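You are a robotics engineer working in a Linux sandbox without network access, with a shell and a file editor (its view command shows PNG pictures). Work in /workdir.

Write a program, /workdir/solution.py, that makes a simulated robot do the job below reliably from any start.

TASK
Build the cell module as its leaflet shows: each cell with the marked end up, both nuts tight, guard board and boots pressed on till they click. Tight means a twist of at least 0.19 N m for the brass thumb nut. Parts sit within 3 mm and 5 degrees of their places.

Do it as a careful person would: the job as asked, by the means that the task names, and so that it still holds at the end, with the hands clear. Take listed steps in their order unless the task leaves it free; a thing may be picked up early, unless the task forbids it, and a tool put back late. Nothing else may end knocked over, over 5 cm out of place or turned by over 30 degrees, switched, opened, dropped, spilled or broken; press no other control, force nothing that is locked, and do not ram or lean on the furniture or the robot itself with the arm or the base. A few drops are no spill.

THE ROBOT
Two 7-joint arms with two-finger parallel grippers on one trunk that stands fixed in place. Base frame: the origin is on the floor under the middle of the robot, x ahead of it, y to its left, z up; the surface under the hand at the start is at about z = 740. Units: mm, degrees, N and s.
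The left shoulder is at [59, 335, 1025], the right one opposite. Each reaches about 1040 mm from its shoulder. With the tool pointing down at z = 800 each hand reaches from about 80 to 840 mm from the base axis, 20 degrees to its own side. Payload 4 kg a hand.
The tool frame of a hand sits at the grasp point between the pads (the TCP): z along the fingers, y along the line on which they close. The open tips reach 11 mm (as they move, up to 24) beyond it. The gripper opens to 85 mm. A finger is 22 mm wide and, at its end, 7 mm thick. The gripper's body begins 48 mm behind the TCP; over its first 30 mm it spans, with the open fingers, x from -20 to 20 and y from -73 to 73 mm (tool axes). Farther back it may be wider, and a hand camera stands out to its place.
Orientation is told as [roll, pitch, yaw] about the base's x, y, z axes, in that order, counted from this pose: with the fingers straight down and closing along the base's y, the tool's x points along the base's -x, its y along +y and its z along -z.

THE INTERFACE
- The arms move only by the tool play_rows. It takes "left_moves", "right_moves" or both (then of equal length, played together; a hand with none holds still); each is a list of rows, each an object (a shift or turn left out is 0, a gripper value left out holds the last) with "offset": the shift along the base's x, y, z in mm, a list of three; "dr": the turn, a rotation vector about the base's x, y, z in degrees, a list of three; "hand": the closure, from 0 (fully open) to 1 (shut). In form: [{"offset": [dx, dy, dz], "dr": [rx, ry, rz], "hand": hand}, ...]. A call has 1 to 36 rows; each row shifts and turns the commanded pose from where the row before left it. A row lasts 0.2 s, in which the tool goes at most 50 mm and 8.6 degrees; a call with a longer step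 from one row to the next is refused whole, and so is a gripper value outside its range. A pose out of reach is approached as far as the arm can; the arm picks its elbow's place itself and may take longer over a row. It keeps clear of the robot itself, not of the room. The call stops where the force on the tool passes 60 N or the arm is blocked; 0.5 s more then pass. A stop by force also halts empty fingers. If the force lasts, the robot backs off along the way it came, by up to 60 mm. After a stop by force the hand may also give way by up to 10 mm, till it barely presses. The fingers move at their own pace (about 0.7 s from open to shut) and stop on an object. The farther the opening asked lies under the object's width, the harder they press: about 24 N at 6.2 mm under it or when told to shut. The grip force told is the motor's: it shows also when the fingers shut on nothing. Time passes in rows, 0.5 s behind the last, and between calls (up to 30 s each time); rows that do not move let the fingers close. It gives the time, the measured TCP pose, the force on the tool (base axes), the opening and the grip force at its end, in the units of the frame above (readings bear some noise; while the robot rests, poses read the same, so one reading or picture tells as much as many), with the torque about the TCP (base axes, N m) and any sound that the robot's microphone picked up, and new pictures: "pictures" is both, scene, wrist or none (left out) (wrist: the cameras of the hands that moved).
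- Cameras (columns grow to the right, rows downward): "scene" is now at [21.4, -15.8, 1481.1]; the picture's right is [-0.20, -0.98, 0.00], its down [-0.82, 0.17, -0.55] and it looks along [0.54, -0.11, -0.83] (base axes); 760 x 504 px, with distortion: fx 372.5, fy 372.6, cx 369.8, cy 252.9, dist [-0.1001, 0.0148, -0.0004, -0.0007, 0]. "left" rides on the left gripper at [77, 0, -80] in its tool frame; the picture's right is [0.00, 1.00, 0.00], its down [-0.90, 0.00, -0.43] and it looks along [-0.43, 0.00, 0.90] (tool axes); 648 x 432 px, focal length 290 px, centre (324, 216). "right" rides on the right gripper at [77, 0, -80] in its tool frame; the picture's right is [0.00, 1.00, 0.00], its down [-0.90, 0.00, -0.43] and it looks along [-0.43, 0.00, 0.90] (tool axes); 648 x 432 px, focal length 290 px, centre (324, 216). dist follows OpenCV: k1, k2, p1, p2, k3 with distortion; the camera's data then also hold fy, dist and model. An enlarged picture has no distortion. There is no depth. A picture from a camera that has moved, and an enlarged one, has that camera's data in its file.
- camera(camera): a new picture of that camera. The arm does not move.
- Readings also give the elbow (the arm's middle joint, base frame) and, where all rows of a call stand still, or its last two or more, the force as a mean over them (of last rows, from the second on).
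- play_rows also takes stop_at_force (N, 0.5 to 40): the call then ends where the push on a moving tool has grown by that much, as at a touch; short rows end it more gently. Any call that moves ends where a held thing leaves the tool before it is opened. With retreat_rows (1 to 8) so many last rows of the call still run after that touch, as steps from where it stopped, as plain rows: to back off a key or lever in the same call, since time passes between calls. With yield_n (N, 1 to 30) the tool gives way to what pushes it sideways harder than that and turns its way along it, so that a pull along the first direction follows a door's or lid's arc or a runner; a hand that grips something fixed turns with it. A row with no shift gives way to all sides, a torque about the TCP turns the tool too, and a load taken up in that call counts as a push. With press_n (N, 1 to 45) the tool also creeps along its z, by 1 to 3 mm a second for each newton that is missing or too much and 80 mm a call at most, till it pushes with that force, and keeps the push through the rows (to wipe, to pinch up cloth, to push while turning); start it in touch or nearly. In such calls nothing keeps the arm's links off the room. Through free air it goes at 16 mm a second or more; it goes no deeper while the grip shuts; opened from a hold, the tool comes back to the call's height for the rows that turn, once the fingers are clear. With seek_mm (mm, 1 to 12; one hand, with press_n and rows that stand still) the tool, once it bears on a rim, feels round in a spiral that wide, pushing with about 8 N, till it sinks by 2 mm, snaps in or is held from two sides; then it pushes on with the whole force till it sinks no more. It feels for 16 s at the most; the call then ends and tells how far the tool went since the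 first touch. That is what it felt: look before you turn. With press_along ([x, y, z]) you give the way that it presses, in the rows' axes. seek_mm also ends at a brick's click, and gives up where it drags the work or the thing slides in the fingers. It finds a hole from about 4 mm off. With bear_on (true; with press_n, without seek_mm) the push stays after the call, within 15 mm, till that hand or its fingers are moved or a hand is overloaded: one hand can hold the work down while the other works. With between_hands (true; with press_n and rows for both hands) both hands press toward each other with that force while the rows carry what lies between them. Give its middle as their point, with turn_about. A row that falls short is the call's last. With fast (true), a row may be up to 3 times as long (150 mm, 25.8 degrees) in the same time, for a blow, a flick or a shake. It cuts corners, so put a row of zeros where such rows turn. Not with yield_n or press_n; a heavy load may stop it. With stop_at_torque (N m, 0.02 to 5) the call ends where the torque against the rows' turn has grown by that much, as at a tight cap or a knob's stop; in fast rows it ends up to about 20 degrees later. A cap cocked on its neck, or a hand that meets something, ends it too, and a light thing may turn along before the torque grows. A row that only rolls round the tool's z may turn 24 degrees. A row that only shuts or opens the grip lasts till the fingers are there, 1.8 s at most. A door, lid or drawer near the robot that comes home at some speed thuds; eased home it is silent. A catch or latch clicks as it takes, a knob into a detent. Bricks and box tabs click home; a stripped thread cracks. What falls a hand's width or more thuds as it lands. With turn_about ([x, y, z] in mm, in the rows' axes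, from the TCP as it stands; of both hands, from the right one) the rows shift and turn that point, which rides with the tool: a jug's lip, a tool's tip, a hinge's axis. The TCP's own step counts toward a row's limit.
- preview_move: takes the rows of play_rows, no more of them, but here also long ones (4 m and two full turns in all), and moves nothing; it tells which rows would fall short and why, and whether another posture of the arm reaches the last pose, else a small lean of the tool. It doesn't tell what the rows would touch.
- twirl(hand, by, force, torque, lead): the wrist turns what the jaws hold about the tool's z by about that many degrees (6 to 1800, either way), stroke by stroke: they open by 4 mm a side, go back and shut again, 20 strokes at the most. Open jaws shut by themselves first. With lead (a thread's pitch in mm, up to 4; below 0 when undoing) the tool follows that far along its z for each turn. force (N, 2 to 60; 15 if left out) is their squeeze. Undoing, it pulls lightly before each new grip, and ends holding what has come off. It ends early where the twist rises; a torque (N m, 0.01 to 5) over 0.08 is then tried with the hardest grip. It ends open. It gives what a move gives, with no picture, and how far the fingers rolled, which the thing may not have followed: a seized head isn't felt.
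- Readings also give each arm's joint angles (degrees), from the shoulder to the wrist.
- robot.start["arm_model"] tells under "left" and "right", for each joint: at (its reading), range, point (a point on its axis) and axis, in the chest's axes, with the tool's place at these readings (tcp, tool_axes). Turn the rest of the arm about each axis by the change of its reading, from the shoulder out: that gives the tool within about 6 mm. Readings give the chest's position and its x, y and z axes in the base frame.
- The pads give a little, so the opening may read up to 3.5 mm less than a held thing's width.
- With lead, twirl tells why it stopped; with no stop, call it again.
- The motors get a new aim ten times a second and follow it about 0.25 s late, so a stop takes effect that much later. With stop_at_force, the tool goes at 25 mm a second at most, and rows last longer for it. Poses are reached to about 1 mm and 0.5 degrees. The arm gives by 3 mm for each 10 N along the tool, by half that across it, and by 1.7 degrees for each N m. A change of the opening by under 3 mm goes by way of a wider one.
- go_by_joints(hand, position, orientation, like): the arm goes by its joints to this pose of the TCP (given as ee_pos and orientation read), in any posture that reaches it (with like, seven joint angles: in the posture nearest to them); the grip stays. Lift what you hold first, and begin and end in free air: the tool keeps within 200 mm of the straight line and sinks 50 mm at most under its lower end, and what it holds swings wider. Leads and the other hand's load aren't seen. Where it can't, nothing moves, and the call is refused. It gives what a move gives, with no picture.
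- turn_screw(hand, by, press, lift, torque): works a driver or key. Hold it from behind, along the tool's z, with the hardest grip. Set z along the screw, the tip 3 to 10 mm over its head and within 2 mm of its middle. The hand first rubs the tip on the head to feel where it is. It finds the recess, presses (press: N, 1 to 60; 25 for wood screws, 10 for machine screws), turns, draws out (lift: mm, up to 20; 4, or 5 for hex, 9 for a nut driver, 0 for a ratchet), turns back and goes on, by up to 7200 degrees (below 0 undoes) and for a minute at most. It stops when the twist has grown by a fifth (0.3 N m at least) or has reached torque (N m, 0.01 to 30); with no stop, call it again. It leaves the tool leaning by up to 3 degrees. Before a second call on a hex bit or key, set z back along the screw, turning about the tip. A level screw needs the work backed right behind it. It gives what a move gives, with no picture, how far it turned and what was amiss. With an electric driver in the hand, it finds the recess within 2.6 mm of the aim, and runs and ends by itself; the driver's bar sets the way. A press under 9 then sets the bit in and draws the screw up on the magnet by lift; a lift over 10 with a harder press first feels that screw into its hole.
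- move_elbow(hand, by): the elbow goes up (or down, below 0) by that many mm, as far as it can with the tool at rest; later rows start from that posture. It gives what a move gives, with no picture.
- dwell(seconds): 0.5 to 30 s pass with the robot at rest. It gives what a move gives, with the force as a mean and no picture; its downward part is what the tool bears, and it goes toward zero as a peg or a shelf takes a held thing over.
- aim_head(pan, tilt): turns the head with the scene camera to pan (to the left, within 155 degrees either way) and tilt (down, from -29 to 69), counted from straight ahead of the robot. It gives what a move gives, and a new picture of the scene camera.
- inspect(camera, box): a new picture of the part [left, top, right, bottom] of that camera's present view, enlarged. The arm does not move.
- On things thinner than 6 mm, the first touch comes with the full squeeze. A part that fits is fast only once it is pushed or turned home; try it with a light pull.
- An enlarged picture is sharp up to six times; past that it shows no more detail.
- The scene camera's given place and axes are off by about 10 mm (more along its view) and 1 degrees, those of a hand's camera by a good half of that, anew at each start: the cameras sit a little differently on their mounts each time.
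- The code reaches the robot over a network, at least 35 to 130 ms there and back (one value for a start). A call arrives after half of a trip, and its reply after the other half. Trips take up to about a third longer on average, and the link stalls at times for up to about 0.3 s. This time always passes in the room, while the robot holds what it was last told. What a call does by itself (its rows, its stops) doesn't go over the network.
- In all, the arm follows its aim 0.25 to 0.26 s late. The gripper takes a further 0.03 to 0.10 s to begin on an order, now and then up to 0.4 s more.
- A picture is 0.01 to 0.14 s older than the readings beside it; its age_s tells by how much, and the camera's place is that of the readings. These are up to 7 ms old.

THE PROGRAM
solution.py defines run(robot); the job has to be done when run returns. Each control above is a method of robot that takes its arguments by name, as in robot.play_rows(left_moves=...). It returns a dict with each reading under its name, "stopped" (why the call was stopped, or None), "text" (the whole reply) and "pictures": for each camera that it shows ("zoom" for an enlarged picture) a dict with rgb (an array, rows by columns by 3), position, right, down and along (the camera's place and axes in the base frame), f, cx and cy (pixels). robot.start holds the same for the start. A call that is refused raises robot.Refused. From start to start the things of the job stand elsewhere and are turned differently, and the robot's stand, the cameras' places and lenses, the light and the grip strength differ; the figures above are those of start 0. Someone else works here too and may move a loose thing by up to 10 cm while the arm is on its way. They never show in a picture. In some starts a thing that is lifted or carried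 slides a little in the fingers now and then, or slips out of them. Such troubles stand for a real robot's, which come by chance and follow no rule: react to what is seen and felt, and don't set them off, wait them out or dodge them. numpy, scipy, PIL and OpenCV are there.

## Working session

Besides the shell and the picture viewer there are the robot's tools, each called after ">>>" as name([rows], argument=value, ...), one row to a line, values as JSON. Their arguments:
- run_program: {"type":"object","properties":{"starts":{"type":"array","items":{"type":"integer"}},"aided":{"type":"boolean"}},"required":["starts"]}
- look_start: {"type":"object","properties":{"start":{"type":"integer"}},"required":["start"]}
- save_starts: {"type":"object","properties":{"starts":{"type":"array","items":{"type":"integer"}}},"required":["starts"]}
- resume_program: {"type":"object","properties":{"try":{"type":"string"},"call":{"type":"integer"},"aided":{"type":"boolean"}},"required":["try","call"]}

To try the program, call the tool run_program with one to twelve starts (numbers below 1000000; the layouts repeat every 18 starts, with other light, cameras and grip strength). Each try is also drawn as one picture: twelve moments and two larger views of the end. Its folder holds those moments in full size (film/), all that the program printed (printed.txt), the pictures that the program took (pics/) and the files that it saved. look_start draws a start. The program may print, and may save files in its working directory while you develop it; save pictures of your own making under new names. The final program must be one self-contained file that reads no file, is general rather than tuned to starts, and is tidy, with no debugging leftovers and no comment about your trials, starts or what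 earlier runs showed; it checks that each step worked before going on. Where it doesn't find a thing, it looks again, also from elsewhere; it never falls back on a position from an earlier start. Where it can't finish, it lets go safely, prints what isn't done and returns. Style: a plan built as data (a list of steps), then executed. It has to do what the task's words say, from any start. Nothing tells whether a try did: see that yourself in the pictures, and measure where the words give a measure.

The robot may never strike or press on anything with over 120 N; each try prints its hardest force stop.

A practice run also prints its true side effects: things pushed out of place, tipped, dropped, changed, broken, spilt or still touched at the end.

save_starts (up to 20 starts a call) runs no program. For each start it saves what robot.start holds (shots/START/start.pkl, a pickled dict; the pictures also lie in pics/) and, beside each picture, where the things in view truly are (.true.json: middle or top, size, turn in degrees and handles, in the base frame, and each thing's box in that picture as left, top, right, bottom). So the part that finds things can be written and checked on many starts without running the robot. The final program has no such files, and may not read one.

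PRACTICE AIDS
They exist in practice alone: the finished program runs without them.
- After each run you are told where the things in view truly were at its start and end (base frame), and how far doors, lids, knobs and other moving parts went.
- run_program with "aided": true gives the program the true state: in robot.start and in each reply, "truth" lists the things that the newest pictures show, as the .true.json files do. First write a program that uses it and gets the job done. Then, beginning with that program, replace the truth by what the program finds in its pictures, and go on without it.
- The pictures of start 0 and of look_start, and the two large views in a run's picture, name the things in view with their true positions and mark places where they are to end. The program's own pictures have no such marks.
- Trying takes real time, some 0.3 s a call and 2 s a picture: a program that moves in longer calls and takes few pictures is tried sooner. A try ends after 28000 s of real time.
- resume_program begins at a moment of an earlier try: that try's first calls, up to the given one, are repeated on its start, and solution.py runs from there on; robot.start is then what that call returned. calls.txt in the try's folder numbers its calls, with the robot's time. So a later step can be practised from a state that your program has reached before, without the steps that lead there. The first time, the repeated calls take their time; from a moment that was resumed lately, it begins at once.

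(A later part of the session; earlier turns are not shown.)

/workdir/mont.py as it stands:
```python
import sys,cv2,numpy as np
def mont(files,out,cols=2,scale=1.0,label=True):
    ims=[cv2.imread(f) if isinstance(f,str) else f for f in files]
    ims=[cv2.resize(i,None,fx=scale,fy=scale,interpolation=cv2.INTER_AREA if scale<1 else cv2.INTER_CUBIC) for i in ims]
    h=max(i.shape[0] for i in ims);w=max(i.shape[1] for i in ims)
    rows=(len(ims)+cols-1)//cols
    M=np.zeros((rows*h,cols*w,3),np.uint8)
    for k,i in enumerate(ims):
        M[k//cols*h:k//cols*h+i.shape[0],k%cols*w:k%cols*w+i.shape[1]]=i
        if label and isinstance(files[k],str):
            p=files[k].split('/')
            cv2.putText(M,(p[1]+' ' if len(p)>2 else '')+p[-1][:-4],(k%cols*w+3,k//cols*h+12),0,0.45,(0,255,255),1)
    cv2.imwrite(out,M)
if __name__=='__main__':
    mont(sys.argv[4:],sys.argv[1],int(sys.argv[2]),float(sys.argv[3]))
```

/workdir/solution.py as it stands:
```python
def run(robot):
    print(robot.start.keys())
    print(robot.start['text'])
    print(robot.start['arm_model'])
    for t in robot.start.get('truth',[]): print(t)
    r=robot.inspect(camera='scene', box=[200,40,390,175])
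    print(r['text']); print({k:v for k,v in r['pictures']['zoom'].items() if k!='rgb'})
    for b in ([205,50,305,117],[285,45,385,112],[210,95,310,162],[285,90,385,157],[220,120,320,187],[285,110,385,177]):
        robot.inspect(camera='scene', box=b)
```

View /workdir/pics/m1.png

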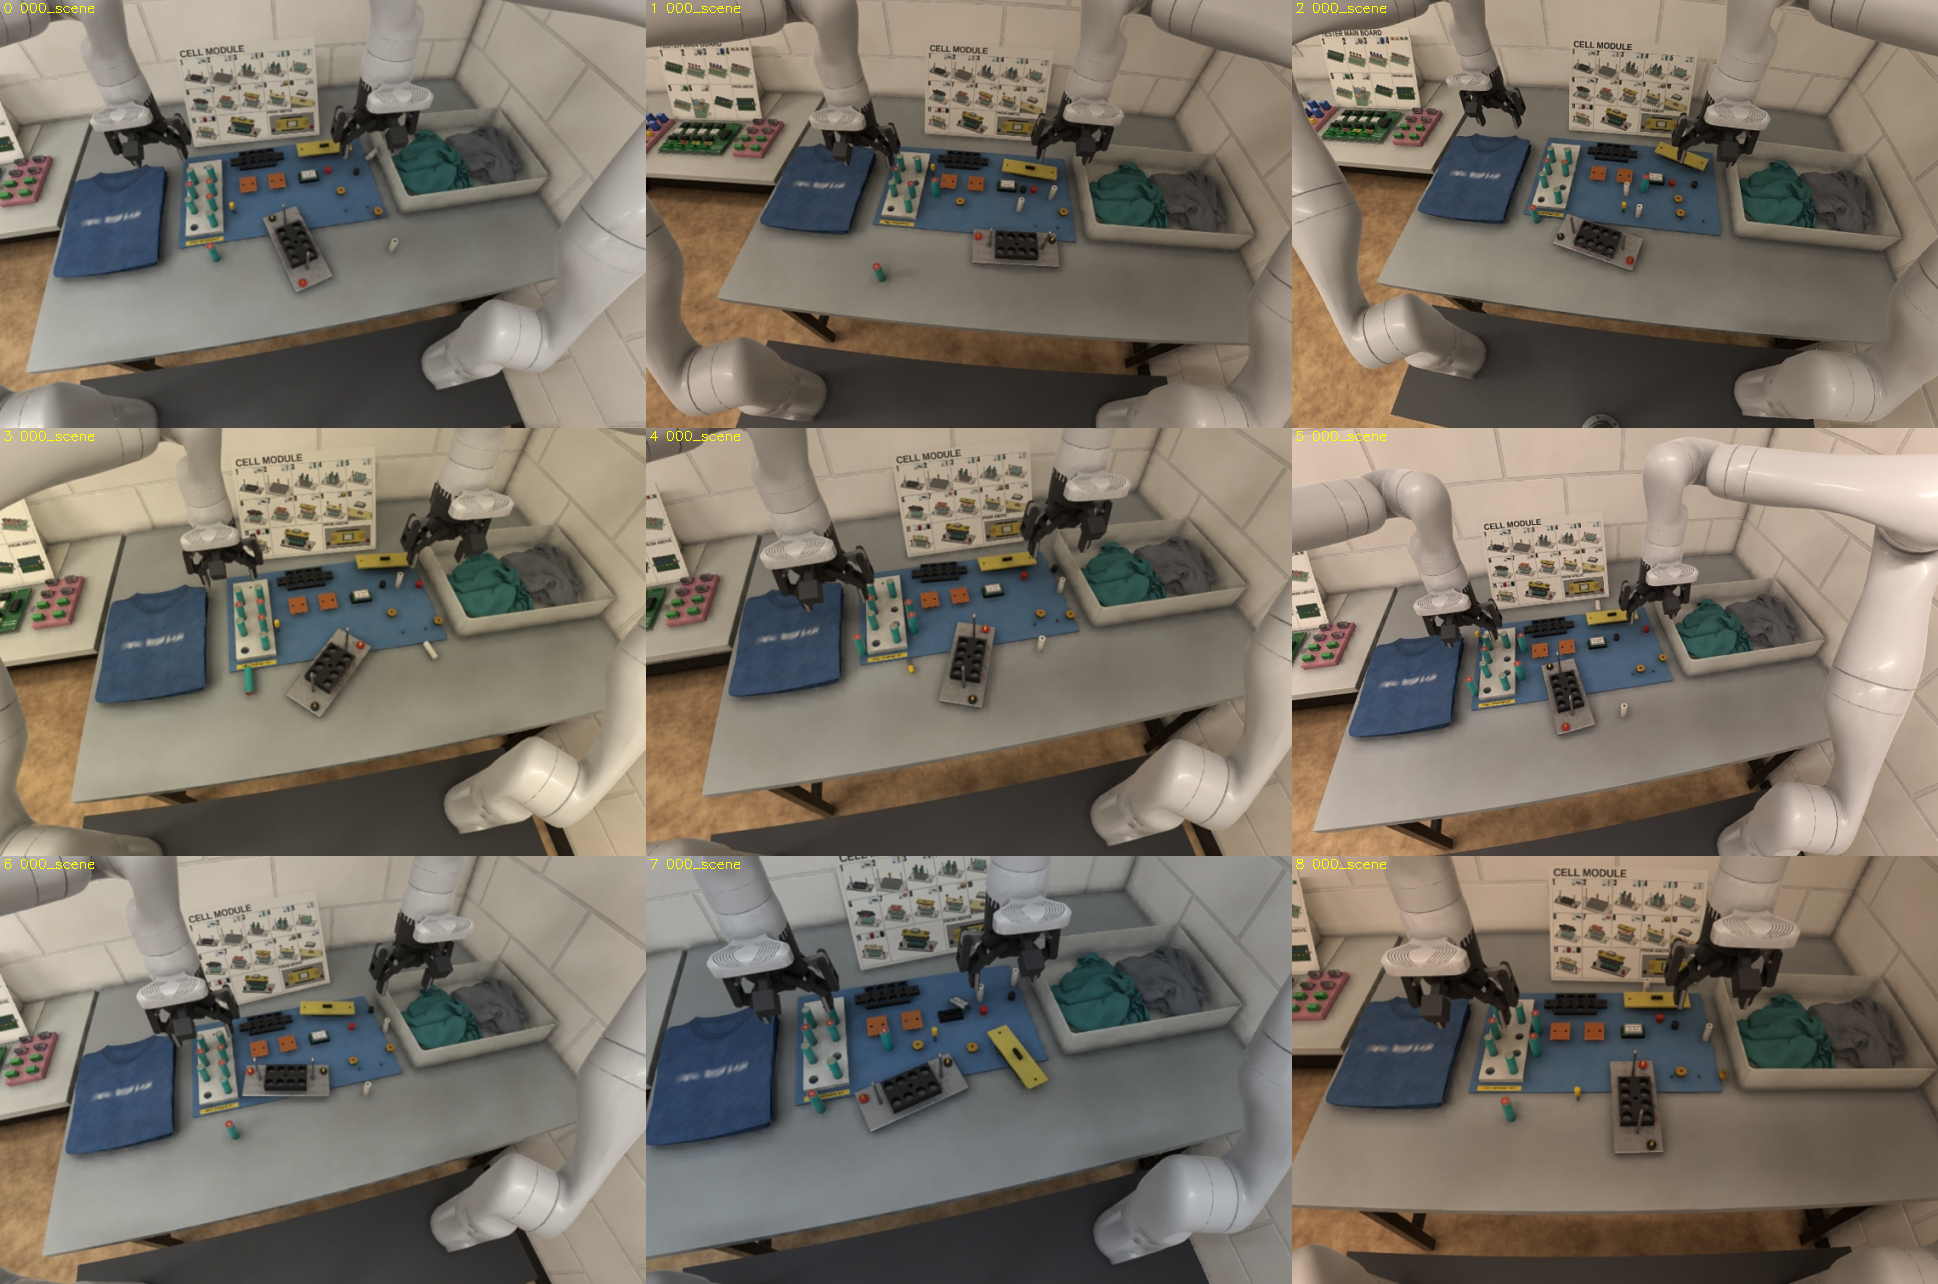

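View /workdir/pics/m2.png

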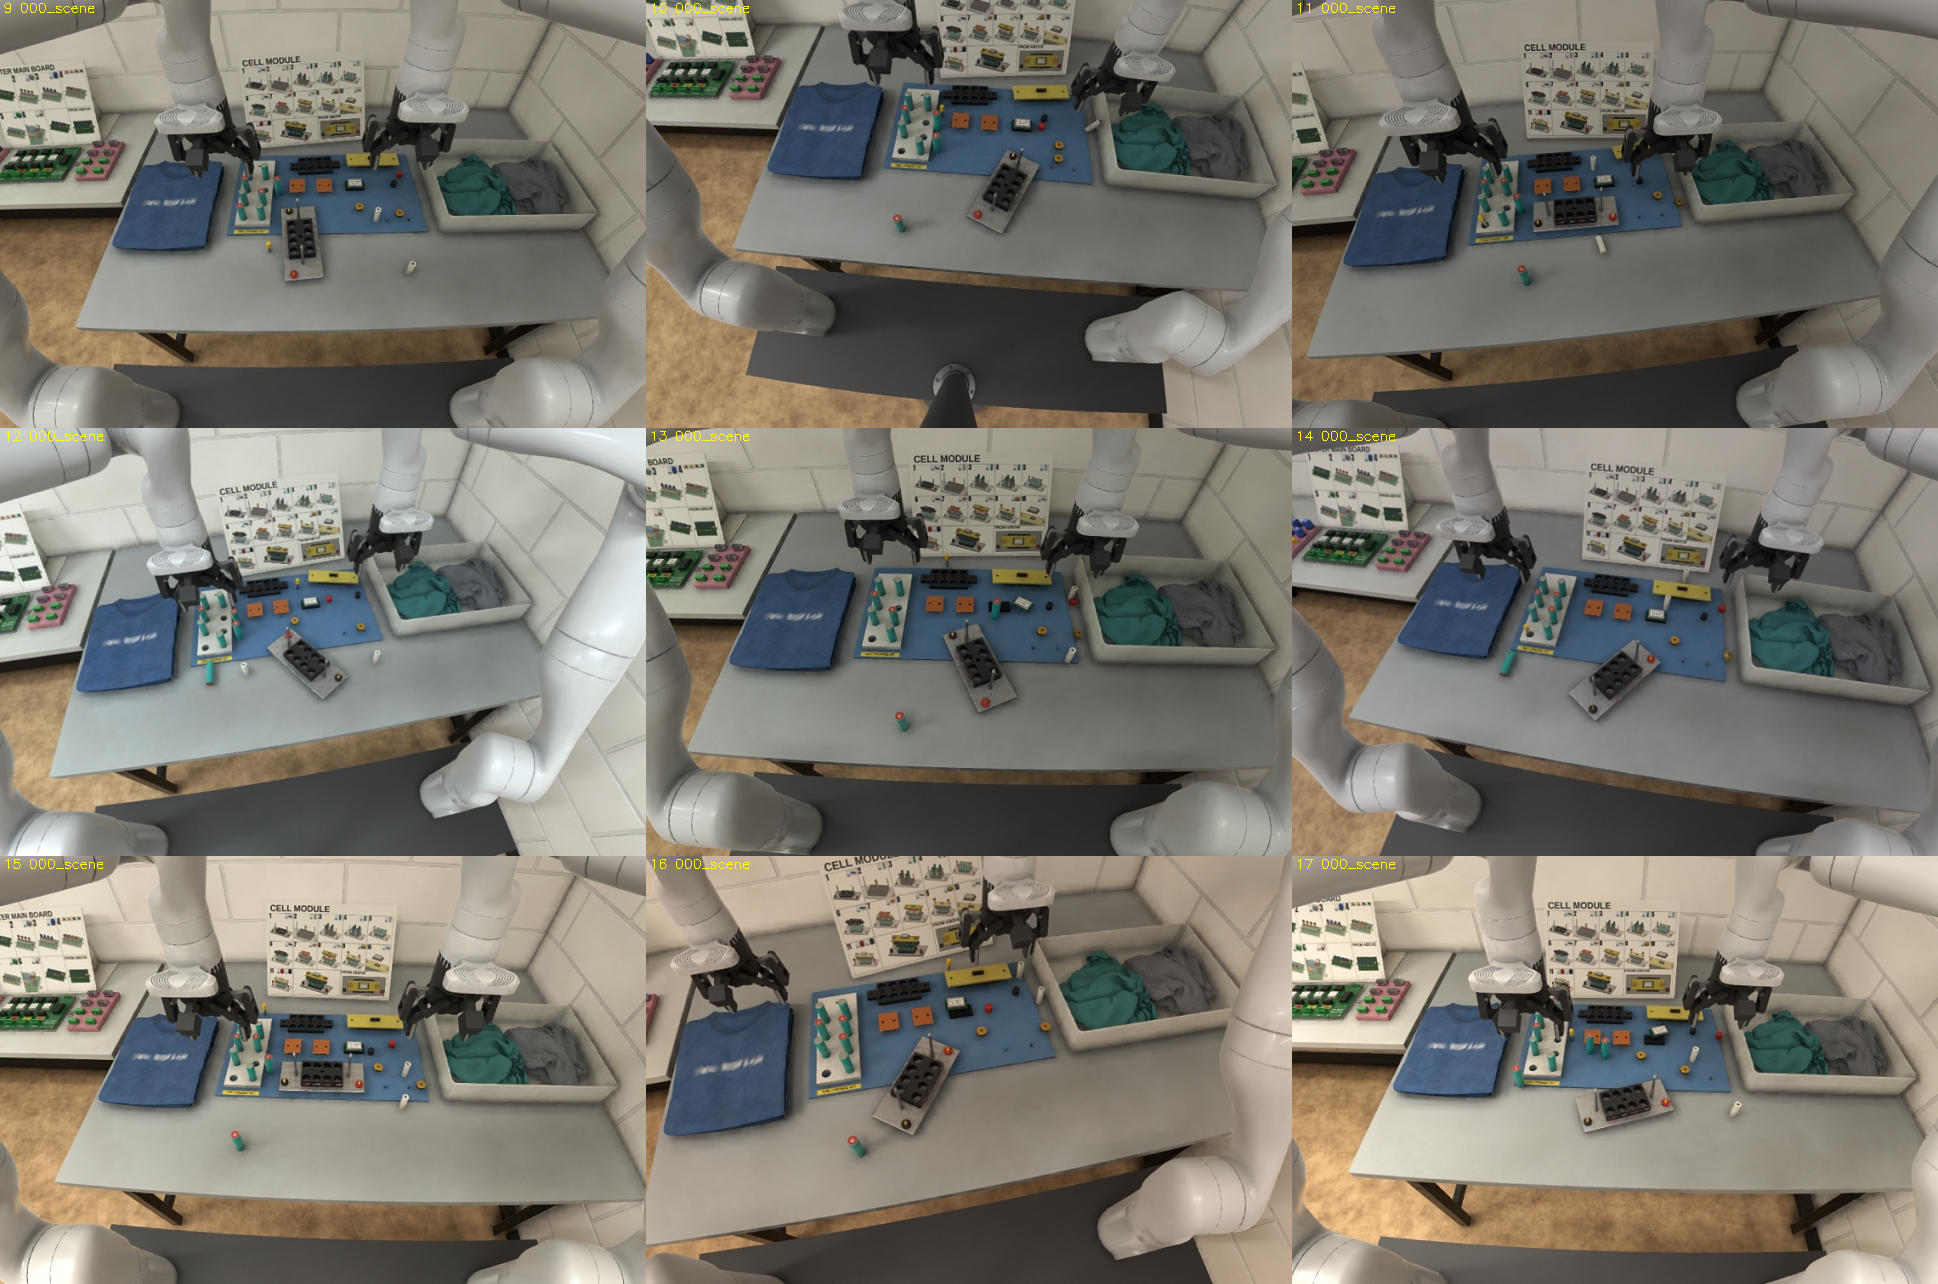

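```bash
cd /workdir; mkdir -p dev; cat > dev/h0.py <<'E'
import numpy as np, pickle, time, cv2
from scipy.spatial.transform import Rotation as Rot
R0=np.diag([-1.,1,-1])
def Rof(o): return Rot.from_euler('xyz',o,degrees=True).as_matrix()@R0
def rv(v): return Rot.from_rotvec(np.array(v,float),degrees=True).as_matrix()
class B:
    def __init__(s,robot):
        s.r=robot; s.last=robot.start; s.log=[]
    def pose(s,h): return np.array(s.last[h+'_ee_pos'],float),Rof(s.last[h+'_orientation'])
    def rows(s,h,rows,**k):
        s.last=s.r.play_rows(**{h+'_moves':rows},**k); return s.last
    def go(s,h,p,R=None,hand=None,step=45,**k):
        p0,Ra=s.pose(h); R=Ra if R is None else R
        d=np.array(p,float)-p0; w=Rot.from_matrix(R@Ra.T).as_rotvec(degrees=True)
        n=int(max(1,np.ceil(np.linalg.norm(d)/step),np.ceil(np.linalg.norm(w)/8)))
        row={'offset':list(d/n),'dr':list(w/n)}
        if hand is not None: row['hand']=hand
        r=s.rows(h,[row]*n,**k)
        p1,R1=s.pose(h)
        print(h,'go',np.round(p,1),'err',np.round(p1-p,2),np.round(Rot.from_matrix(R1@R.T).as_rotvec(degrees=True),2),r['stopped'],r[h+'_joint angles'],r['time'])
        return r
    def look(s,h,t,dist,yaw,tilt,**k):
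        # camera axis tilted by tilt from the vertical, heading yaw
        R=rv([0,0,yaw])@rv([0,25.5-tilt,0])@R0
        ax=R@np.array([-0.4305,0,0.9026])
        c=np.array(t)-dist*ax
        return s.go(h,c-R@np.array([77,0,-80.]),R,**k)
    def pic(s,h,z=None,c=(324,216)):
        if z is None: r=s.r.camera(camera=h); P=r['pictures'][h]
        else:
            r=s.r.inspect(camera=h,box=[int(c[0]-324/z),int(c[1]-216/z),int(c[0]+324/z),int(c[1]+216/z)]); P=r['pictures']['zoom']
        s.log.append(dict(h=h,pic=P,pose=s.pose(h) if h!='scene' else None,truth=r.get('truth')))
        return r
    def save(s): pickle.dump(s.log,open('log.pkl','wb'))
E
cat dev/h0.py - > solution.py <<'E'
def run(robot):
    b=B(robot)
    t0=time.time()
    r=b.go('left',[450,350,1050]); print(r['text']); print(r.keys())
    for t,d,y,ti,z in [([408,-58,780],300,-90,10,2),([408,-58,780],300,-90,50,2),([408,-58,780],300,0,45,2),([640,-150,760],260,0,10,3),([640,-150,760],260,0,55,3),([635,10,760],260,0,55,3),([737,15,760],260,0,40,2.5),([737,-200,760],260,0,55,2.5),([540,-250,760],260,0,45,2.5),([686,-347,760],260,0,45,3)]:
        b.look('right',t,d,y,ti); r=b.pic('right',z); print(time.time()-t0)
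    print(r['text'],r.keys(),r['truth'])
    b.go('right',[450,-300,1050],R0)
    for t,d,y,ti,z in [([546,96,770],260,0,55,3),([590,170,770],300,0,25,2)]:
        b.look('left',t,d,y,ti); r=b.pic('left',z); print(time.time()-t0)
    r=b.pic('left');print(r['text'],r.keys())
    b.save()
E
```

```text
(no output)
```

>>> run_program(starts=[0], aided=true)

```text
start 0: the program ran to its end; ended at 29 s after 27 calls; force stops 0; side effects: none; picture: runs/003_start0/film.png
truly, at the start (base frame, mm): module base middle [408.0, -58.0, 798.0], turned -165.0 degrees; temperature sensor middle [546.0, 96.0, 769.0], turned 177.0 degrees; teal cell middle [415.0, 150.0, 775.0], turned 172.0 degrees; teal cell middle [616.0, 150.0, 781.0], turned 137.0 degrees; teal cell middle [510.0, 150.0, 781.0], turned -176.0 degrees; teal cell middle [669.0, 205.0, 781.0], turned -129.0 degrees; teal cell middle [563.0, 150.0, 781.0], turned -82.0 degrees; teal cell middle [616.0, 205.0, 781.0], turned -35.0 degrees; teal cell middle [563.0, 205.0, 781.0], turned 12.0 degrees; teal cell middle [669.0, 150.0, 781.0], turned 59.0 degrees; spacer sleeve middle [360.0, -305.0, 765.0], turned 24.0 degrees; spacer sleeve middle [686.0, -347.0, 765.0], turned -119.0 degrees; upper cell holder middle [737.0, 15.0, 760.0], turned -90.0 degrees; copper bus plate middle [635.0, 50.0, 757.0], turned -90.0 degrees; copper bus plate middle [635.0, -35.0, 757.0], turned -90.0 degrees; clamp cover middle [737.0, -200.0, 764.0], turned -90.0 degrees
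truly, at the end (base frame, mm): module base middle [408.0, -58.0, 798.0], turned -165.0 degrees; temperature sensor middle [546.0, 96.0, 769.0], turned 177.0 degrees; teal cell middle [415.0, 150.0, 775.0], turned 172.0 degrees; teal cell middle [616.0, 150.0, 781.0], turned 137.0 degrees; teal cell middle [510.0, 150.0, 781.0], turned -176.0 degrees; teal cell middle [669.0, 205.0, 781.0], turned -129.0 degrees; teal cell middle [563.0, 150.0, 781.0], turned -82.0 degrees; teal cell middle [616.0, 205.0, 781.0], turned -35.0 degrees; teal cell middle [563.0, 205.0, 781.0], turned 12.0 degrees; teal cell middle [669.0, 150.0, 781.0], turned 59.0 degrees; spacer sleeve middle [360.0, -305.0, 765.0], turned 24.0 degrees; spacer sleeve middle [686.0, -347.0, 765.0], turned -119.0 degrees; upper cell holder middle [737.0, 15.0, 760.0], turned -90.0 degrees; copper bus plate middle [635.0, 50.0, 757.0], turned -90.0 degrees; copper bus plate middle [635.0, -35.0, 757.0], turned -90.0 degrees; clamp cover middle [737.0, -200.0, 764.0], turned -90.0 degrees
ilt': 0, 'foot_top_z': [746.0, 792.0]}, {'name': 'teal cell', 'centre': [415.0, 150.0, 775.0], 'size': [21.0, 21.0, 70.0], 'yaw': 172.0, 'tilt': 0, 'foot_top_z': [740.0, 810.0]}, {'name': 'teal cell', 'centre': [616.0, 150.0, 781.0], 'size': [21.0, 21.0, 70.0], 'yaw': 137.0, 'tilt': 0, 'foot_top_z': [746.0, 816.0]}, {'name': 'teal cell', 'centre': [510.0, 150.0, 781.0], 'size': [21.0, 21.0, 70.0], 'yaw': -176.0, 'tilt': 180, 'foot_top_z': [746.0, 816.0]}, {'name': 'teal cell', 'centre': [669.0, 205.0, 781.0], 'size': [21.0, 21.0, 70.0], 'yaw': -129.0, 'tilt': 180, 'foot_top_z': [746.0, 816.0]}, {'name': 'teal cell', 'centre': [563.0, 150.0, 781.0], 'size': [21.0, 21.0, 70.0], 'yaw': -82.0, 'tilt': 0, 'foot_top_z': [746.0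, 816.0]}, {'name': 'teal cell', 'centre': [616.0, 205.0, 781.0], 'size': [21.0, 21.0, 70.0], 'yaw': -35.0, 'tilt': 0, 'foot_top_z': [746.0, 816.0]}, {'name': 'teal cell', 'centre': [563.0, 205.0, 781.0], 'size': [21.0, 21.0, 70.0], 'yaw': 12.0, 'tilt': 180, 'foot_top_z': [746.0, 816.0]}, {'name': 'teal cell', 'centre': [669.0, 150.0, 781.0], 'size': [21.0, 21.0, 70.0], 'yaw': 59.0, 'tilt': 180, 'foot_top_z': [746.0, 816.0]}, {'name': 'spacer sleeve', 'centre': [360.0, -305.0, 765.0], 'size': [16.0, 16.0, 50.0], 'yaw': 24.0, 'tilt': 0, 'foot_top_z': [740.0, 790.0]}, {'name': 'spacer sleeve', 'centre': [686.0, -347.0, 765.0], 'size': [16.0, 16.0, 50.0], 'yaw': -119.0, 'tilt': 37, 'foot_top_z': [738.0, 791.0]}, {'name': 'upper cell holder', 'centre': [737.0, 15.0, 760.0], 'size': [168.0, 72.0, 29.0], 'yaw': -90.0, 'tilt': 0, 'foot_top_z': [746.0, 775.0]}, {'name': 'copper bus plate', 'centre': [635.0, 50.0, 757.0], 'size': [48.0, 56.0, 2.0], 'yaw': -90.0, 'tilt': 0, 'foot_top_z': [756.0, 758.0]}, {'name': 'copper bus plate', 'centre': [635.0, -35.0, 757.0], 'size': [48.0, 56.0, 2.0], 'yaw': -90.0, 'tilt': 0, 'foot_top_z': [756.0, 758.0]}, {'name': 'clamp cover', 'centre': [737.0, -200.0, 764.0], 'size': [172.0, 54.0, 35.0], 'yaw': -90.0, 'tilt': 0, 'foot_top_z': [746.0, 781.0]}]
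right go [ 450 -300 1050] err [-0.6  0.6 -0.4] [-0.2 -0.3 -0.1] None [-40.1, 21.9, -62.8, 91.4, 20.1, 78.7, 154.9] 24.5
left go [439.4  96.  887.4] err [ 0.97 -1.6  -0.22] [-0.09  0.1   0.25] None [53.3, 21.1, 9.6, 124.9, 53.9, 21.1, 85.9] 26.9
16.142110586166382
left go [539.5 170.  961.2] err [-0.12  0.1   0.77] [-0.4 -0.4 -0.4] None [1.7, 33.4, -27.6, 80.5, 15.4, 69.8, 149.7] 29.0
17.40106177330017
taken dict_keys(['stopped', 'text', 'taken', 'truth', 'pictures'])
```

```bash
cd /workdir; cut -c1-300 runs/003_start0/printed.txt; ls runs/003_start0 runs/003_start0/pics | tr '\n' ' '; python3 mont.py pics/m1.png 3 1 $(ls runs/003_start0/pics/*zoom.png | head -6);python3 mont.py pics/m2.png 3 1 $(ls runs/003_start0/pics/*zoom.png | tail -6)
```

```text
left go [ 450  350 1050] err [-0.8  1.  -0.8] [-0.1 -0.1 -0. ] None [-32.2, 15.1, -37.3, 91.8, 9.2, 76.2, 173.7] 1.5
time: 1.5
left_ee_pos: [449.2, 351.0, 1049.2]
left_orientation: [-0.1, -0.1, 0.0]
left_ft_force: [-0.3, -0.1, -0.4]
left_ft_torque: [0.01, -0.01, -0.01]
left_opening: 85.2
left_finger_force: 0.1
left_joint angles: [-32.2, 15.1, -37.3, 91.8, 9.2, 76.2, 173.7]
left_elbow: [145.8, 393.2, 1431.8]
right_ee_pos: [411.9, -204.1, 1076.3]
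right_orientation: [0.1, -0.1, 0.0]
right_ft_force: [-0.4, 0.1, -0.7]
right_ft_torque: [0.01, 0.02, 0.02]
right_opening: 85.1
right_finger_force: 0.1
right_joint angles: [-28.1, 18.1, -63.8, 89.9, 16.3, 82.1, 143.1]
right_elbow: [168.1, -397.7, 1428.2]
left joints allow a turn about the tool's z of: [0.0, -360.0]
chest position: [-0.1, -0.1, 1024.9]
chest axes: [[1.0, 0.0001, 0.0], [-0.0001, 1.0, 0.0], [0.0, 0.0, 1.0]]
head pan, tilt: [-11.5, 56.4]
dict_keys(['stopped', 'text', 'time', 'left_ee_pos', 'left_orientation', 'left_ft_force', 'left_ft_torque', 'left_opening', 'left_finger_force', 'left_joint angles', 'left_elbow', 'right_ee_pos', 'right_orientation', 'right_ft_force', 'right_ft_torque', 'right_opening', 'right_finger_force', 'right_
right go [408.  -58.7 977.8] err [ 0.4   0.03 -0.08] [-0.1   0.1  -0.07] None [-1.6, 21.7, -40.5, 101.1, 1.7, 52.9, 53.3] 4.5
1.9934065341949463
right go [408.   68.6 932. ] err [1.1  0.23 2.02] [ 0.4   0.09 -0.04] None [47.5, 52.7, -22.7, 52.5, 28.0, 99.8, 24.0] 6.2
3.27718186378479
right go [295.2 -58.  942.4] err [-1.56 -1.2  -2.43] [ 0.  -0.6  0.3] None [23.4, 14.3, -48.8, 121.8, 40.8, 49.2, 82.2] 9.2
4.989147186279297
right go [ 647.7 -150.   918.4] err [-0.88  0.6   1.31] [ 0.19  0.7  -0.25] None [9.2, 68.7, -41.0, 20.2, 31.1, 110.5, 155.9] 12.2
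6.832376480102539
right go [ 533.4 -150.   877.4] err [ 0.67 -0.6   0.08] [-0.26 -0.1   0.05] None [15.0, 27.9, -19.2, 117.7, 70.5, 24.9, 87.1] 15.0
8.39262056350708
right go [528.4  10.  877.4] err [-0.43  0.   -1.32] [-0.  -0.  -0.2] None [31.4, 38.0, -24.1, 99.2, 61.9, 41.9, 84.6] 16.4
9.25352168083191
right go [664.5  15.  901. ] err [-0.15 -0.7   0.3 ] [0.1  0.   0.33] None [17.9, 56.7, -40.6, 54.3, 45.5, 69.6, 126.5] 17.9
10.56522512435913
right go [ 630.4 -200.   877.4] err [0.77 0.4  0.18] [ 0.17 -0.3  -0.2 ] None [-3.2, 36.7, -30.5, 104.5, 67.1, 28.5, 105.2] 19.6
11.687564134597778
right go [ 455.4 -250.   894.1] err [-1.34  0.3   0.16] [-0.09  0.1  -0.03] None [-20.5, 20.7, -44.8, 125.7, 48.2, 28.8, 119.0] 21.2
12.676826000213623
right go [ 601.4 -347.   894.1] err [ 0.66 -0.9   1.26] [0.  0.2 0. ] None [-32.4, 37.5, -46.5, 100.9, 46.0, 39.4, 143.5] 22.9
13.68944525718689
3.00 times; it has an f, cx and cy of its own dict_keys(['stopped', 'text', '3.00 times; it has an f, cx and cy of its own', 'truth', 'pictures']) [{'name': 'module base', 'centre': [408.0, -58.0, 798.0], 'size': [230.0, 100.0, 110.0], 'yaw': -165.0, 'tilt': 2, 'foot_top_z': [740.0, 857.0]}, {'name'
right go [ 450 -300 1050] err [-0.6  0.6 -0.4] [-0.2 -0.3 -0.1] None [-40.1, 21.9, -62.8, 91.4, 20.1, 78.7, 154.9] 24.5
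left go [439.4  96.  887.4] err [ 0.97 -1.6  -0.22] [-0.09  0.1   0.25] None [53.3, 21.1, 9.6, 124.9, 53.9, 21.1, 85.9] 26.9
16.142110586166382
left go [539.5 170.  961.2] err [-0.12  0.1   0.77] [-0.4 -0.4 -0.4] None [1.7, 33.4, -27.6, 80.5, 15.4, 69.8, 149.7] 29.0
17.40106177330017
taken dict_keys(['stopped', 'text', 'taken', 'truth', 'pictures'])
runs/003_start0: calls.txt film film.png log.pkl pics printed.txt solution.py  runs/003_start0/pics: 000_left.json 000_left.png 000_right.json 000_right.png 000_scene.json 000_scene.png 003_zoom.json 003_zoom.png 006_zoom.json 006_zoom.png 008_zoom.json 008_zoom.png 011_zoom.json 011_zoom.png 013_zoom.json 013_zoom.png 015_zoom.json 015_zoom.png 018_zoom.json 018_zoom.png 020_zoom.json 020_zoom.png 022_zoom.json 022_zoom.png 024_zoom.json 024_zoom.png 028_zoom.json 028_zoom.png 030_zoom.json 030_zoom.png 031_left.json 031_left.png 
```

View /workdir/pics/m1.png

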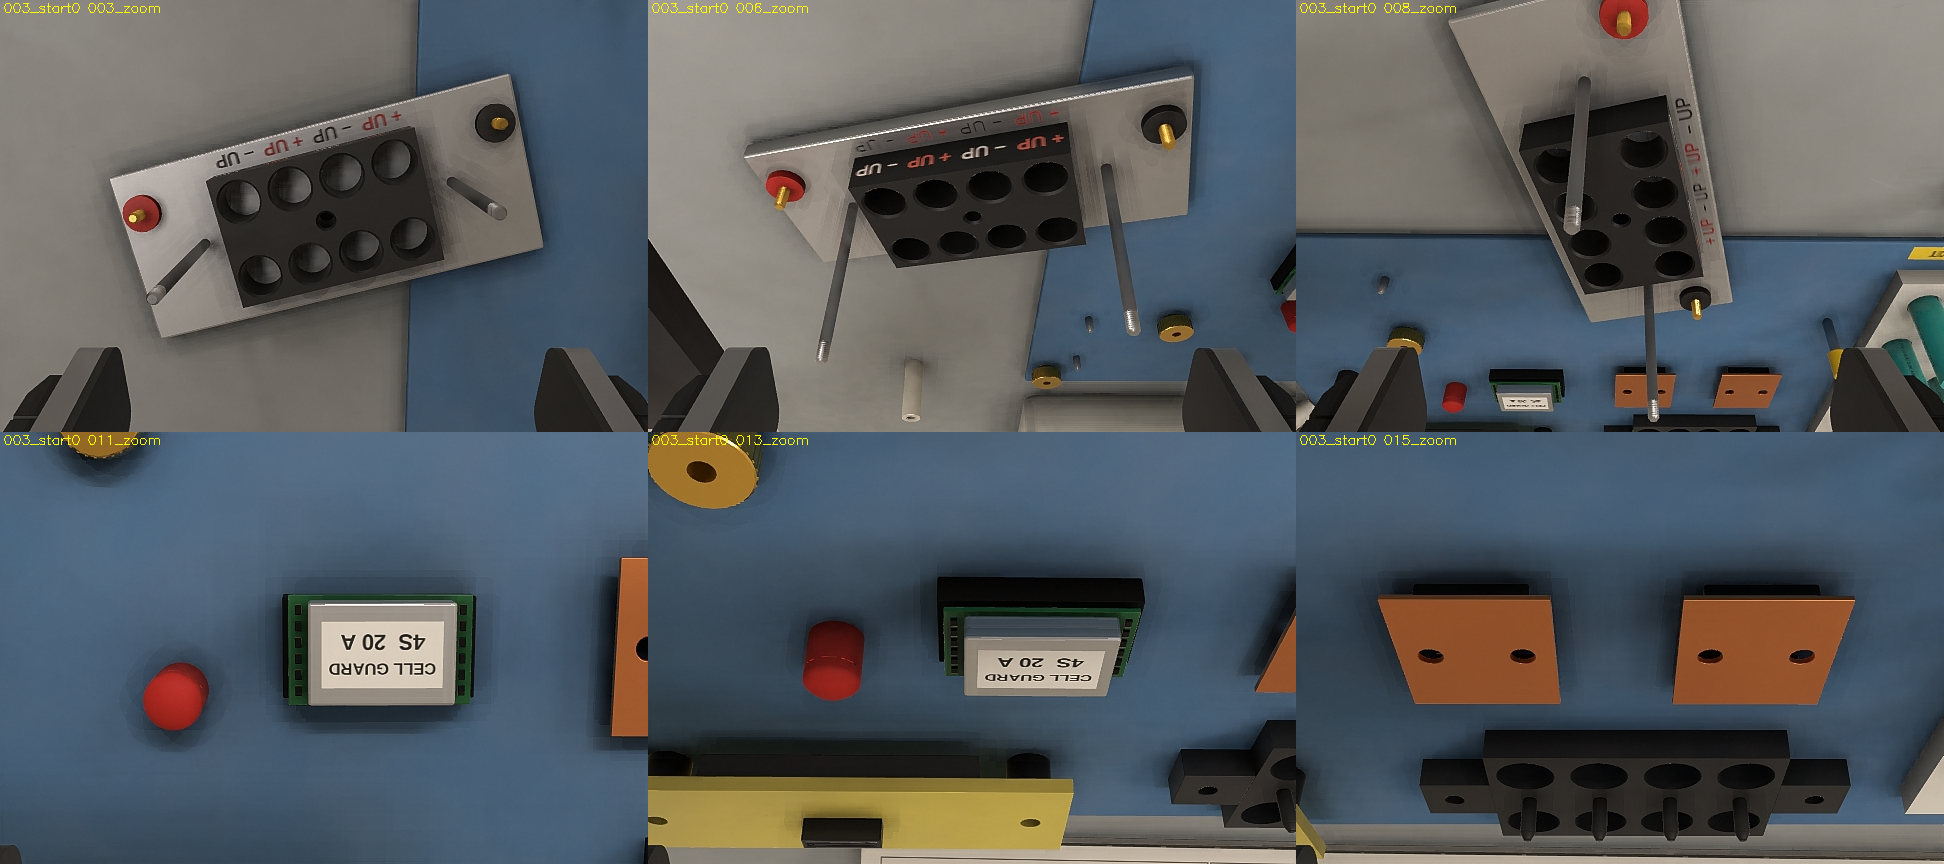

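View /workdir/pics/m2.png

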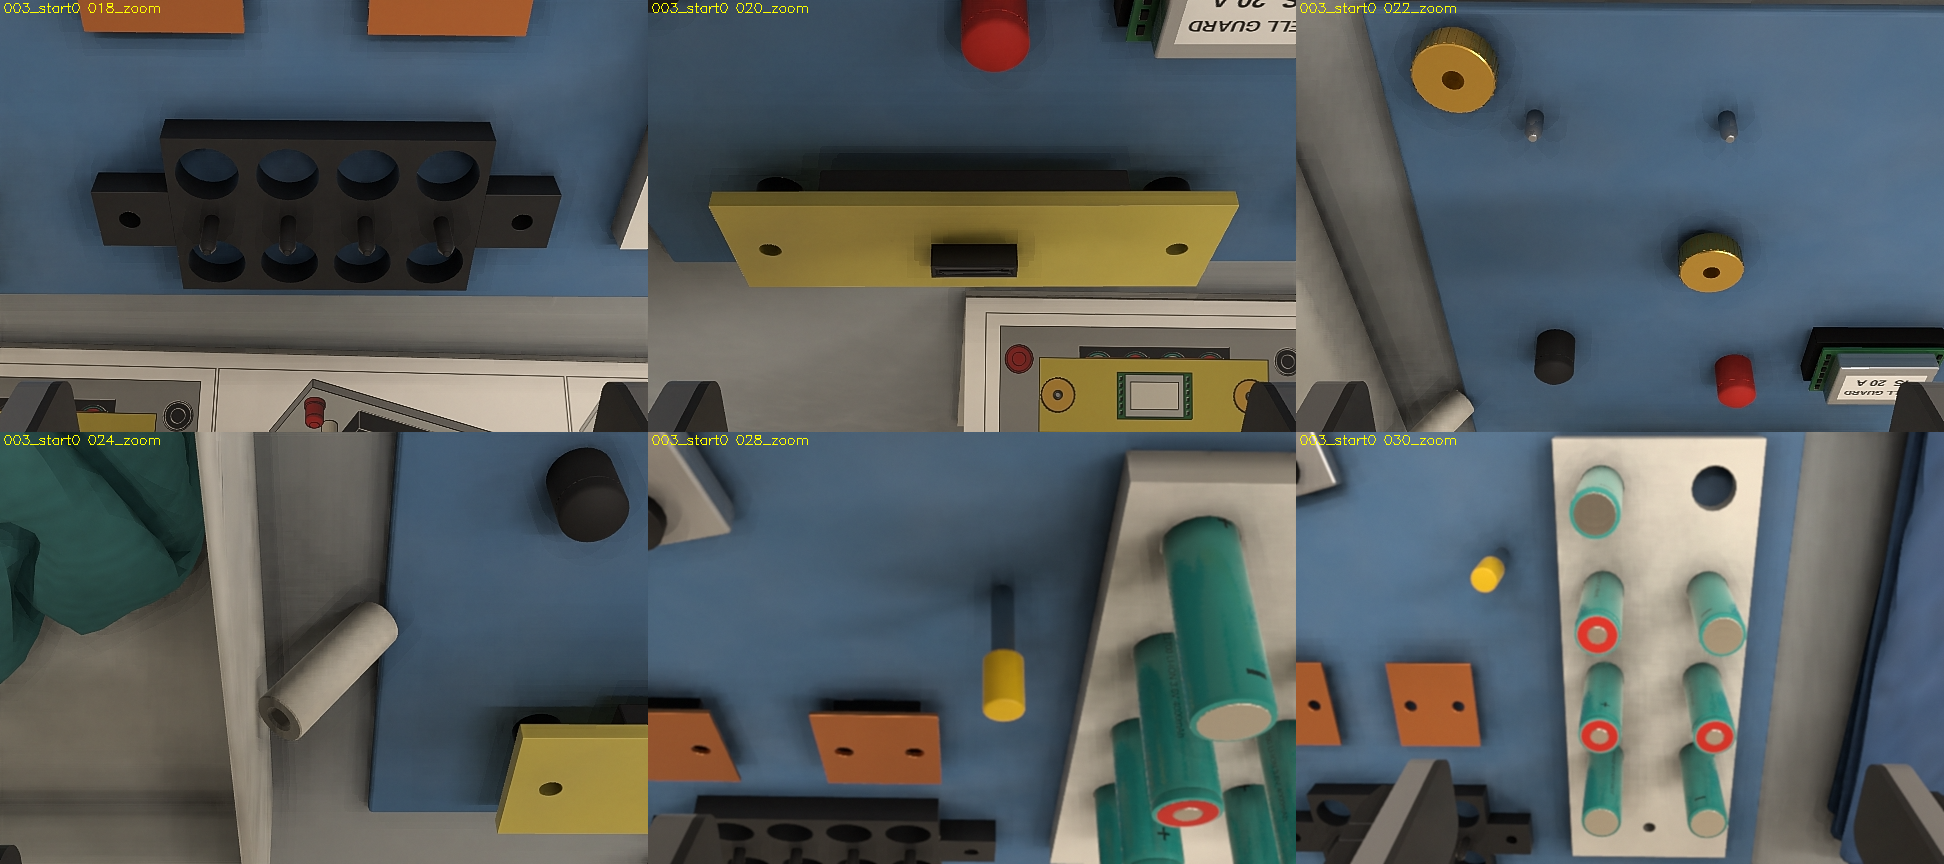

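```bash
cd /workdir; python3 - <<'E'
import pickle,numpy as np,sys
sys.path.insert(0,'dev')
from h0 import *
for s in range(18):
    d=pickle.load(open(f'shots/{s}/start.pkl','rb'))
    o=[]
    for h in ('left','right'):
        P=d['pictures'][h]; R=Rof(d[h+'_orientation']); p=np.array(d[h+'_ee_pos'])
        o.append(f"{np.round(R.T@(P['position']-p),1)} {np.round(R.T@P['along'],3)} f{P['f']} {P['cx']} {P['cy']} {P.get('dist')} {P['rgb'].shape[:2]}")
    P=d['pictures']['scene']
    print(s,*o,P['position'],P['f'],P.get('dist'),P['rgb'].shape[:2])
E
python3 mont.py pics/m1.png 6 0.5 shots/{0,1,2,3,4,5,6,7,8,9,10,11,12,13,14,15,16,17}/pics/000_{left,right}.png
```

```text
0 [ 77.6  -1.6 -79.1] [-0.431 -0.001  0.902] f289.9 324.0 216.0 None (432, 648) [ 76.8  -0.4 -79.7] [-0.431 -0.001  0.902] f289.9 324.0 216.0 None (432, 648) [  21.4  -15.8 1481.1] 372.5 [-0.1001  0.0148 -0.0004 -0.0007  0.    ] (504, 760)
1 [ 76.8   1.3 -79.4] [-0.432 -0.001  0.902] f289.9 324.0 216.0 None (432, 648) [ 77.    0.4 -79.7] [-0.432 -0.     0.902] f289.9 324.0 216.0 None (432, 648) [  26.1    7.1 1485. ] 364.1 [-0.1001  0.0148 -0.0004 -0.0007  0.    ] (504, 760)
2 [ 78.3  -0.4 -78.9] [-0.431 -0.     0.902] f289.9 324.0 216.0 None (432, 648) [ 77.3   0.  -79.9] [-0.431 -0.     0.903] f289.9 324.0 216.0 None (432, 648) [  22.7    8.1 1481.4] 350.9 [-0.1001  0.0148 -0.0004 -0.0007  0.    ] (504, 760)
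3 [ 77.7  -1.2 -79.1] [-0.43  -0.001  0.903] f289.9 324.0 216.0 None (432, 648) [ 77.3  -0.6 -79.8] [-0.431 -0.     0.903] f289.9 324.0 216.0 None (432, 648) [  22.4  -12.2 1481.5] 396.5 [-0.1001  0.0148 -0.0004 -0.0007  0.    ] (504, 760)
4 [ 78.2  -1.1 -79.2] [-0.43  -0.001  0.903] f289.9 324.0 216.0 None (432, 648) [ 79.7  -0.2 -78.6] [-0.429 -0.001  0.903] f289.9 324.0 216.0 None (432, 648) [  24.8  -15.  1484.7] 405.5 [-0.1001  0.0148 -0.0004 -0.0007  0.    ] (504, 760)
5 [ 78.2   0.2 -79.3] [-0.43   0.001  0.903] f289.9 324.0 216.0 None (432, 648) [ 77.4  -0.1 -80. ] [-0.43  -0.     0.903] f289.9 324.0 216.0 None (432, 648) [  31.3  -15.8 1493.2] 369.9 [-0.1001  0.0148 -0.0004 -0.0007  0.    ] (504, 760)
6 [ 78.1   0.3 -79.1] [-0.43  -0.002  0.903] f289.9 324.0 216.0 None (432, 648) [ 77.2   0.  -79.6] [-0.431 -0.002  0.902] f289.9 324.0 216.0 None (432, 648) [  23.6  -18.5 1484.1] 363.1 [-0.1001  0.0148 -0.0004 -0.0007  0.    ] (504, 760)
7 [ 75.7  -1.4 -79.3] [-0.43  -0.     0.903] f289.9 324.0 216.0 None (432, 648) [ 76.6  -0.4 -80. ] [-0.43  -0.001  0.903] f289.9 324.0 216.0 None (432, 648) [  19.9  -15.9 1479.6] 453.7 [-0.1001  0.0148 -0.0004 -0.0007  0.    ] (504, 760)
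8 [ 76.    1.7 -79.2] [-0.429  0.001  0.903] f289.9 324.0 216.0 None (432, 648) [ 76.7   0.5 -79.7] [-0.43   0.001  0.903] f289.9 324.0 216.0 None (432, 648) [2.6900e+01 1.0000e-01 1.4856e+03] 454.5 [-0.1001  0.0148 -0.0004 -0.0007  0.    ] (504, 760)
9 [ 78.8  -1.  -79.1] [-0.43  -0.002  0.903] f289.9 324.0 216.0 None (432, 648) [ 77.4  -0.2 -80. ] [-0.43  -0.001  0.903] f289.9 324.0 216.0 None (432, 648) [  26.9   -2.3 1485.6] 365.2 [-0.1001  0.0148 -0.0004 -0.0007  0.    ] (504, 760)
10 [ 76.3   1.2 -79.2] [-0.43   0.001  0.903] f289.9 324.0 216.0 None (432, 648) [ 76.3   0.5 -80. ] [-0.43   0.001  0.903] f289.9 324.0 216.0 None (432, 648) [  10.8    5.  1470.1] 362.6 [-0.1001  0.0148 -0.0004 -0.0007  0.    ] (504, 760)
11 [ 75.1   0.2 -79.1] [-0.43   0.001  0.903] f289.9 324.0 216.0 None (432, 648) [ 76.2   0.2 -79.6] [-0.43   0.001  0.903] f289.9 324.0 216.0 None (432, 648) [  27.    -9.2 1486.2] 379.7 [-0.1001  0.0148 -0.0004 -0.0007  0.    ] (504, 760)
12 [ 75.7  -1.2 -79.1] [-0.431 -0.001  0.902] f289.9 324.0 216.0 None (432, 648) [ 76.6  -0.4 -79.8] [-0.431 -0.     0.902] f289.9 324.0 216.0 None (432, 648) [  24.4  -14.7 1484.1] 354.1 [-0.1001  0.0148 -0.0004 -0.0007  0.    ] (504, 760)
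13 [ 77.3   1.2 -79.3] [-0.43  -0.     0.903] f289.9 324.0 216.0 None (432, 648) [ 77.    0.3 -79.9] [-0.43  -0.     0.903] f289.9 324.0 216.0 None (432, 648) [  23.6    2.3 1481.8] 391.0 [-0.1001  0.0148 -0.0004 -0.0007  0.    ] (504, 760)
14 [ 79.4   0.2 -78.7] [-0.432 -0.001  0.902] f289.9 324.0 216.0 None (432, 648) [ 77.4  -0.2 -79.9] [-0.431 -0.     0.902] f289.9 324.0 216.0 None (432, 648) [  21.5   12.4 1480.6] 387.7 [-0.1001  0.0148 -0.0004 -0.0007  0.    ] (504, 760)
15 [ 75.1   0.8 -79.1] [-0.429  0.     0.903] f289.9 324.0 216.0 None (432, 648) [ 76.3   0.  -79.8] [-0.429 -0.     0.903] f289.9 324.0 216.0 None (432, 648) [  27.4    4.1 1486.2] 386.4 [-0.1001  0.0148 -0.0004 -0.0007  0.    ] (504, 760)
16 [ 78.9  -0.6 -79. ] [-0.431  0.001  0.903] f289.9 324.0 216.0 None (432, 648) [ 77.5  -0.1 -79.7] [-0.43   0.001  0.903] f289.9 324.0 216.0 None (432, 648) [  18.3  -14.2 1477.7] 437.8 [-0.1001  0.0148 -0.0004 -0.0007  0.    ] (504, 760)
17 [ 77.6   1.8 -79.2] [-0.43  -0.     0.903] f289.9 324.0 216.0 None (432, 648) [ 77.3   0.4 -79.7] [-0.43  -0.     0.903] f289.9 324.0 216.0 None (432, 648) [  29.1    2.1 1488.3] 408.1 [-0.1001  0.0148 -0.0004 -0.0007  0.    ] (504, 760)
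```

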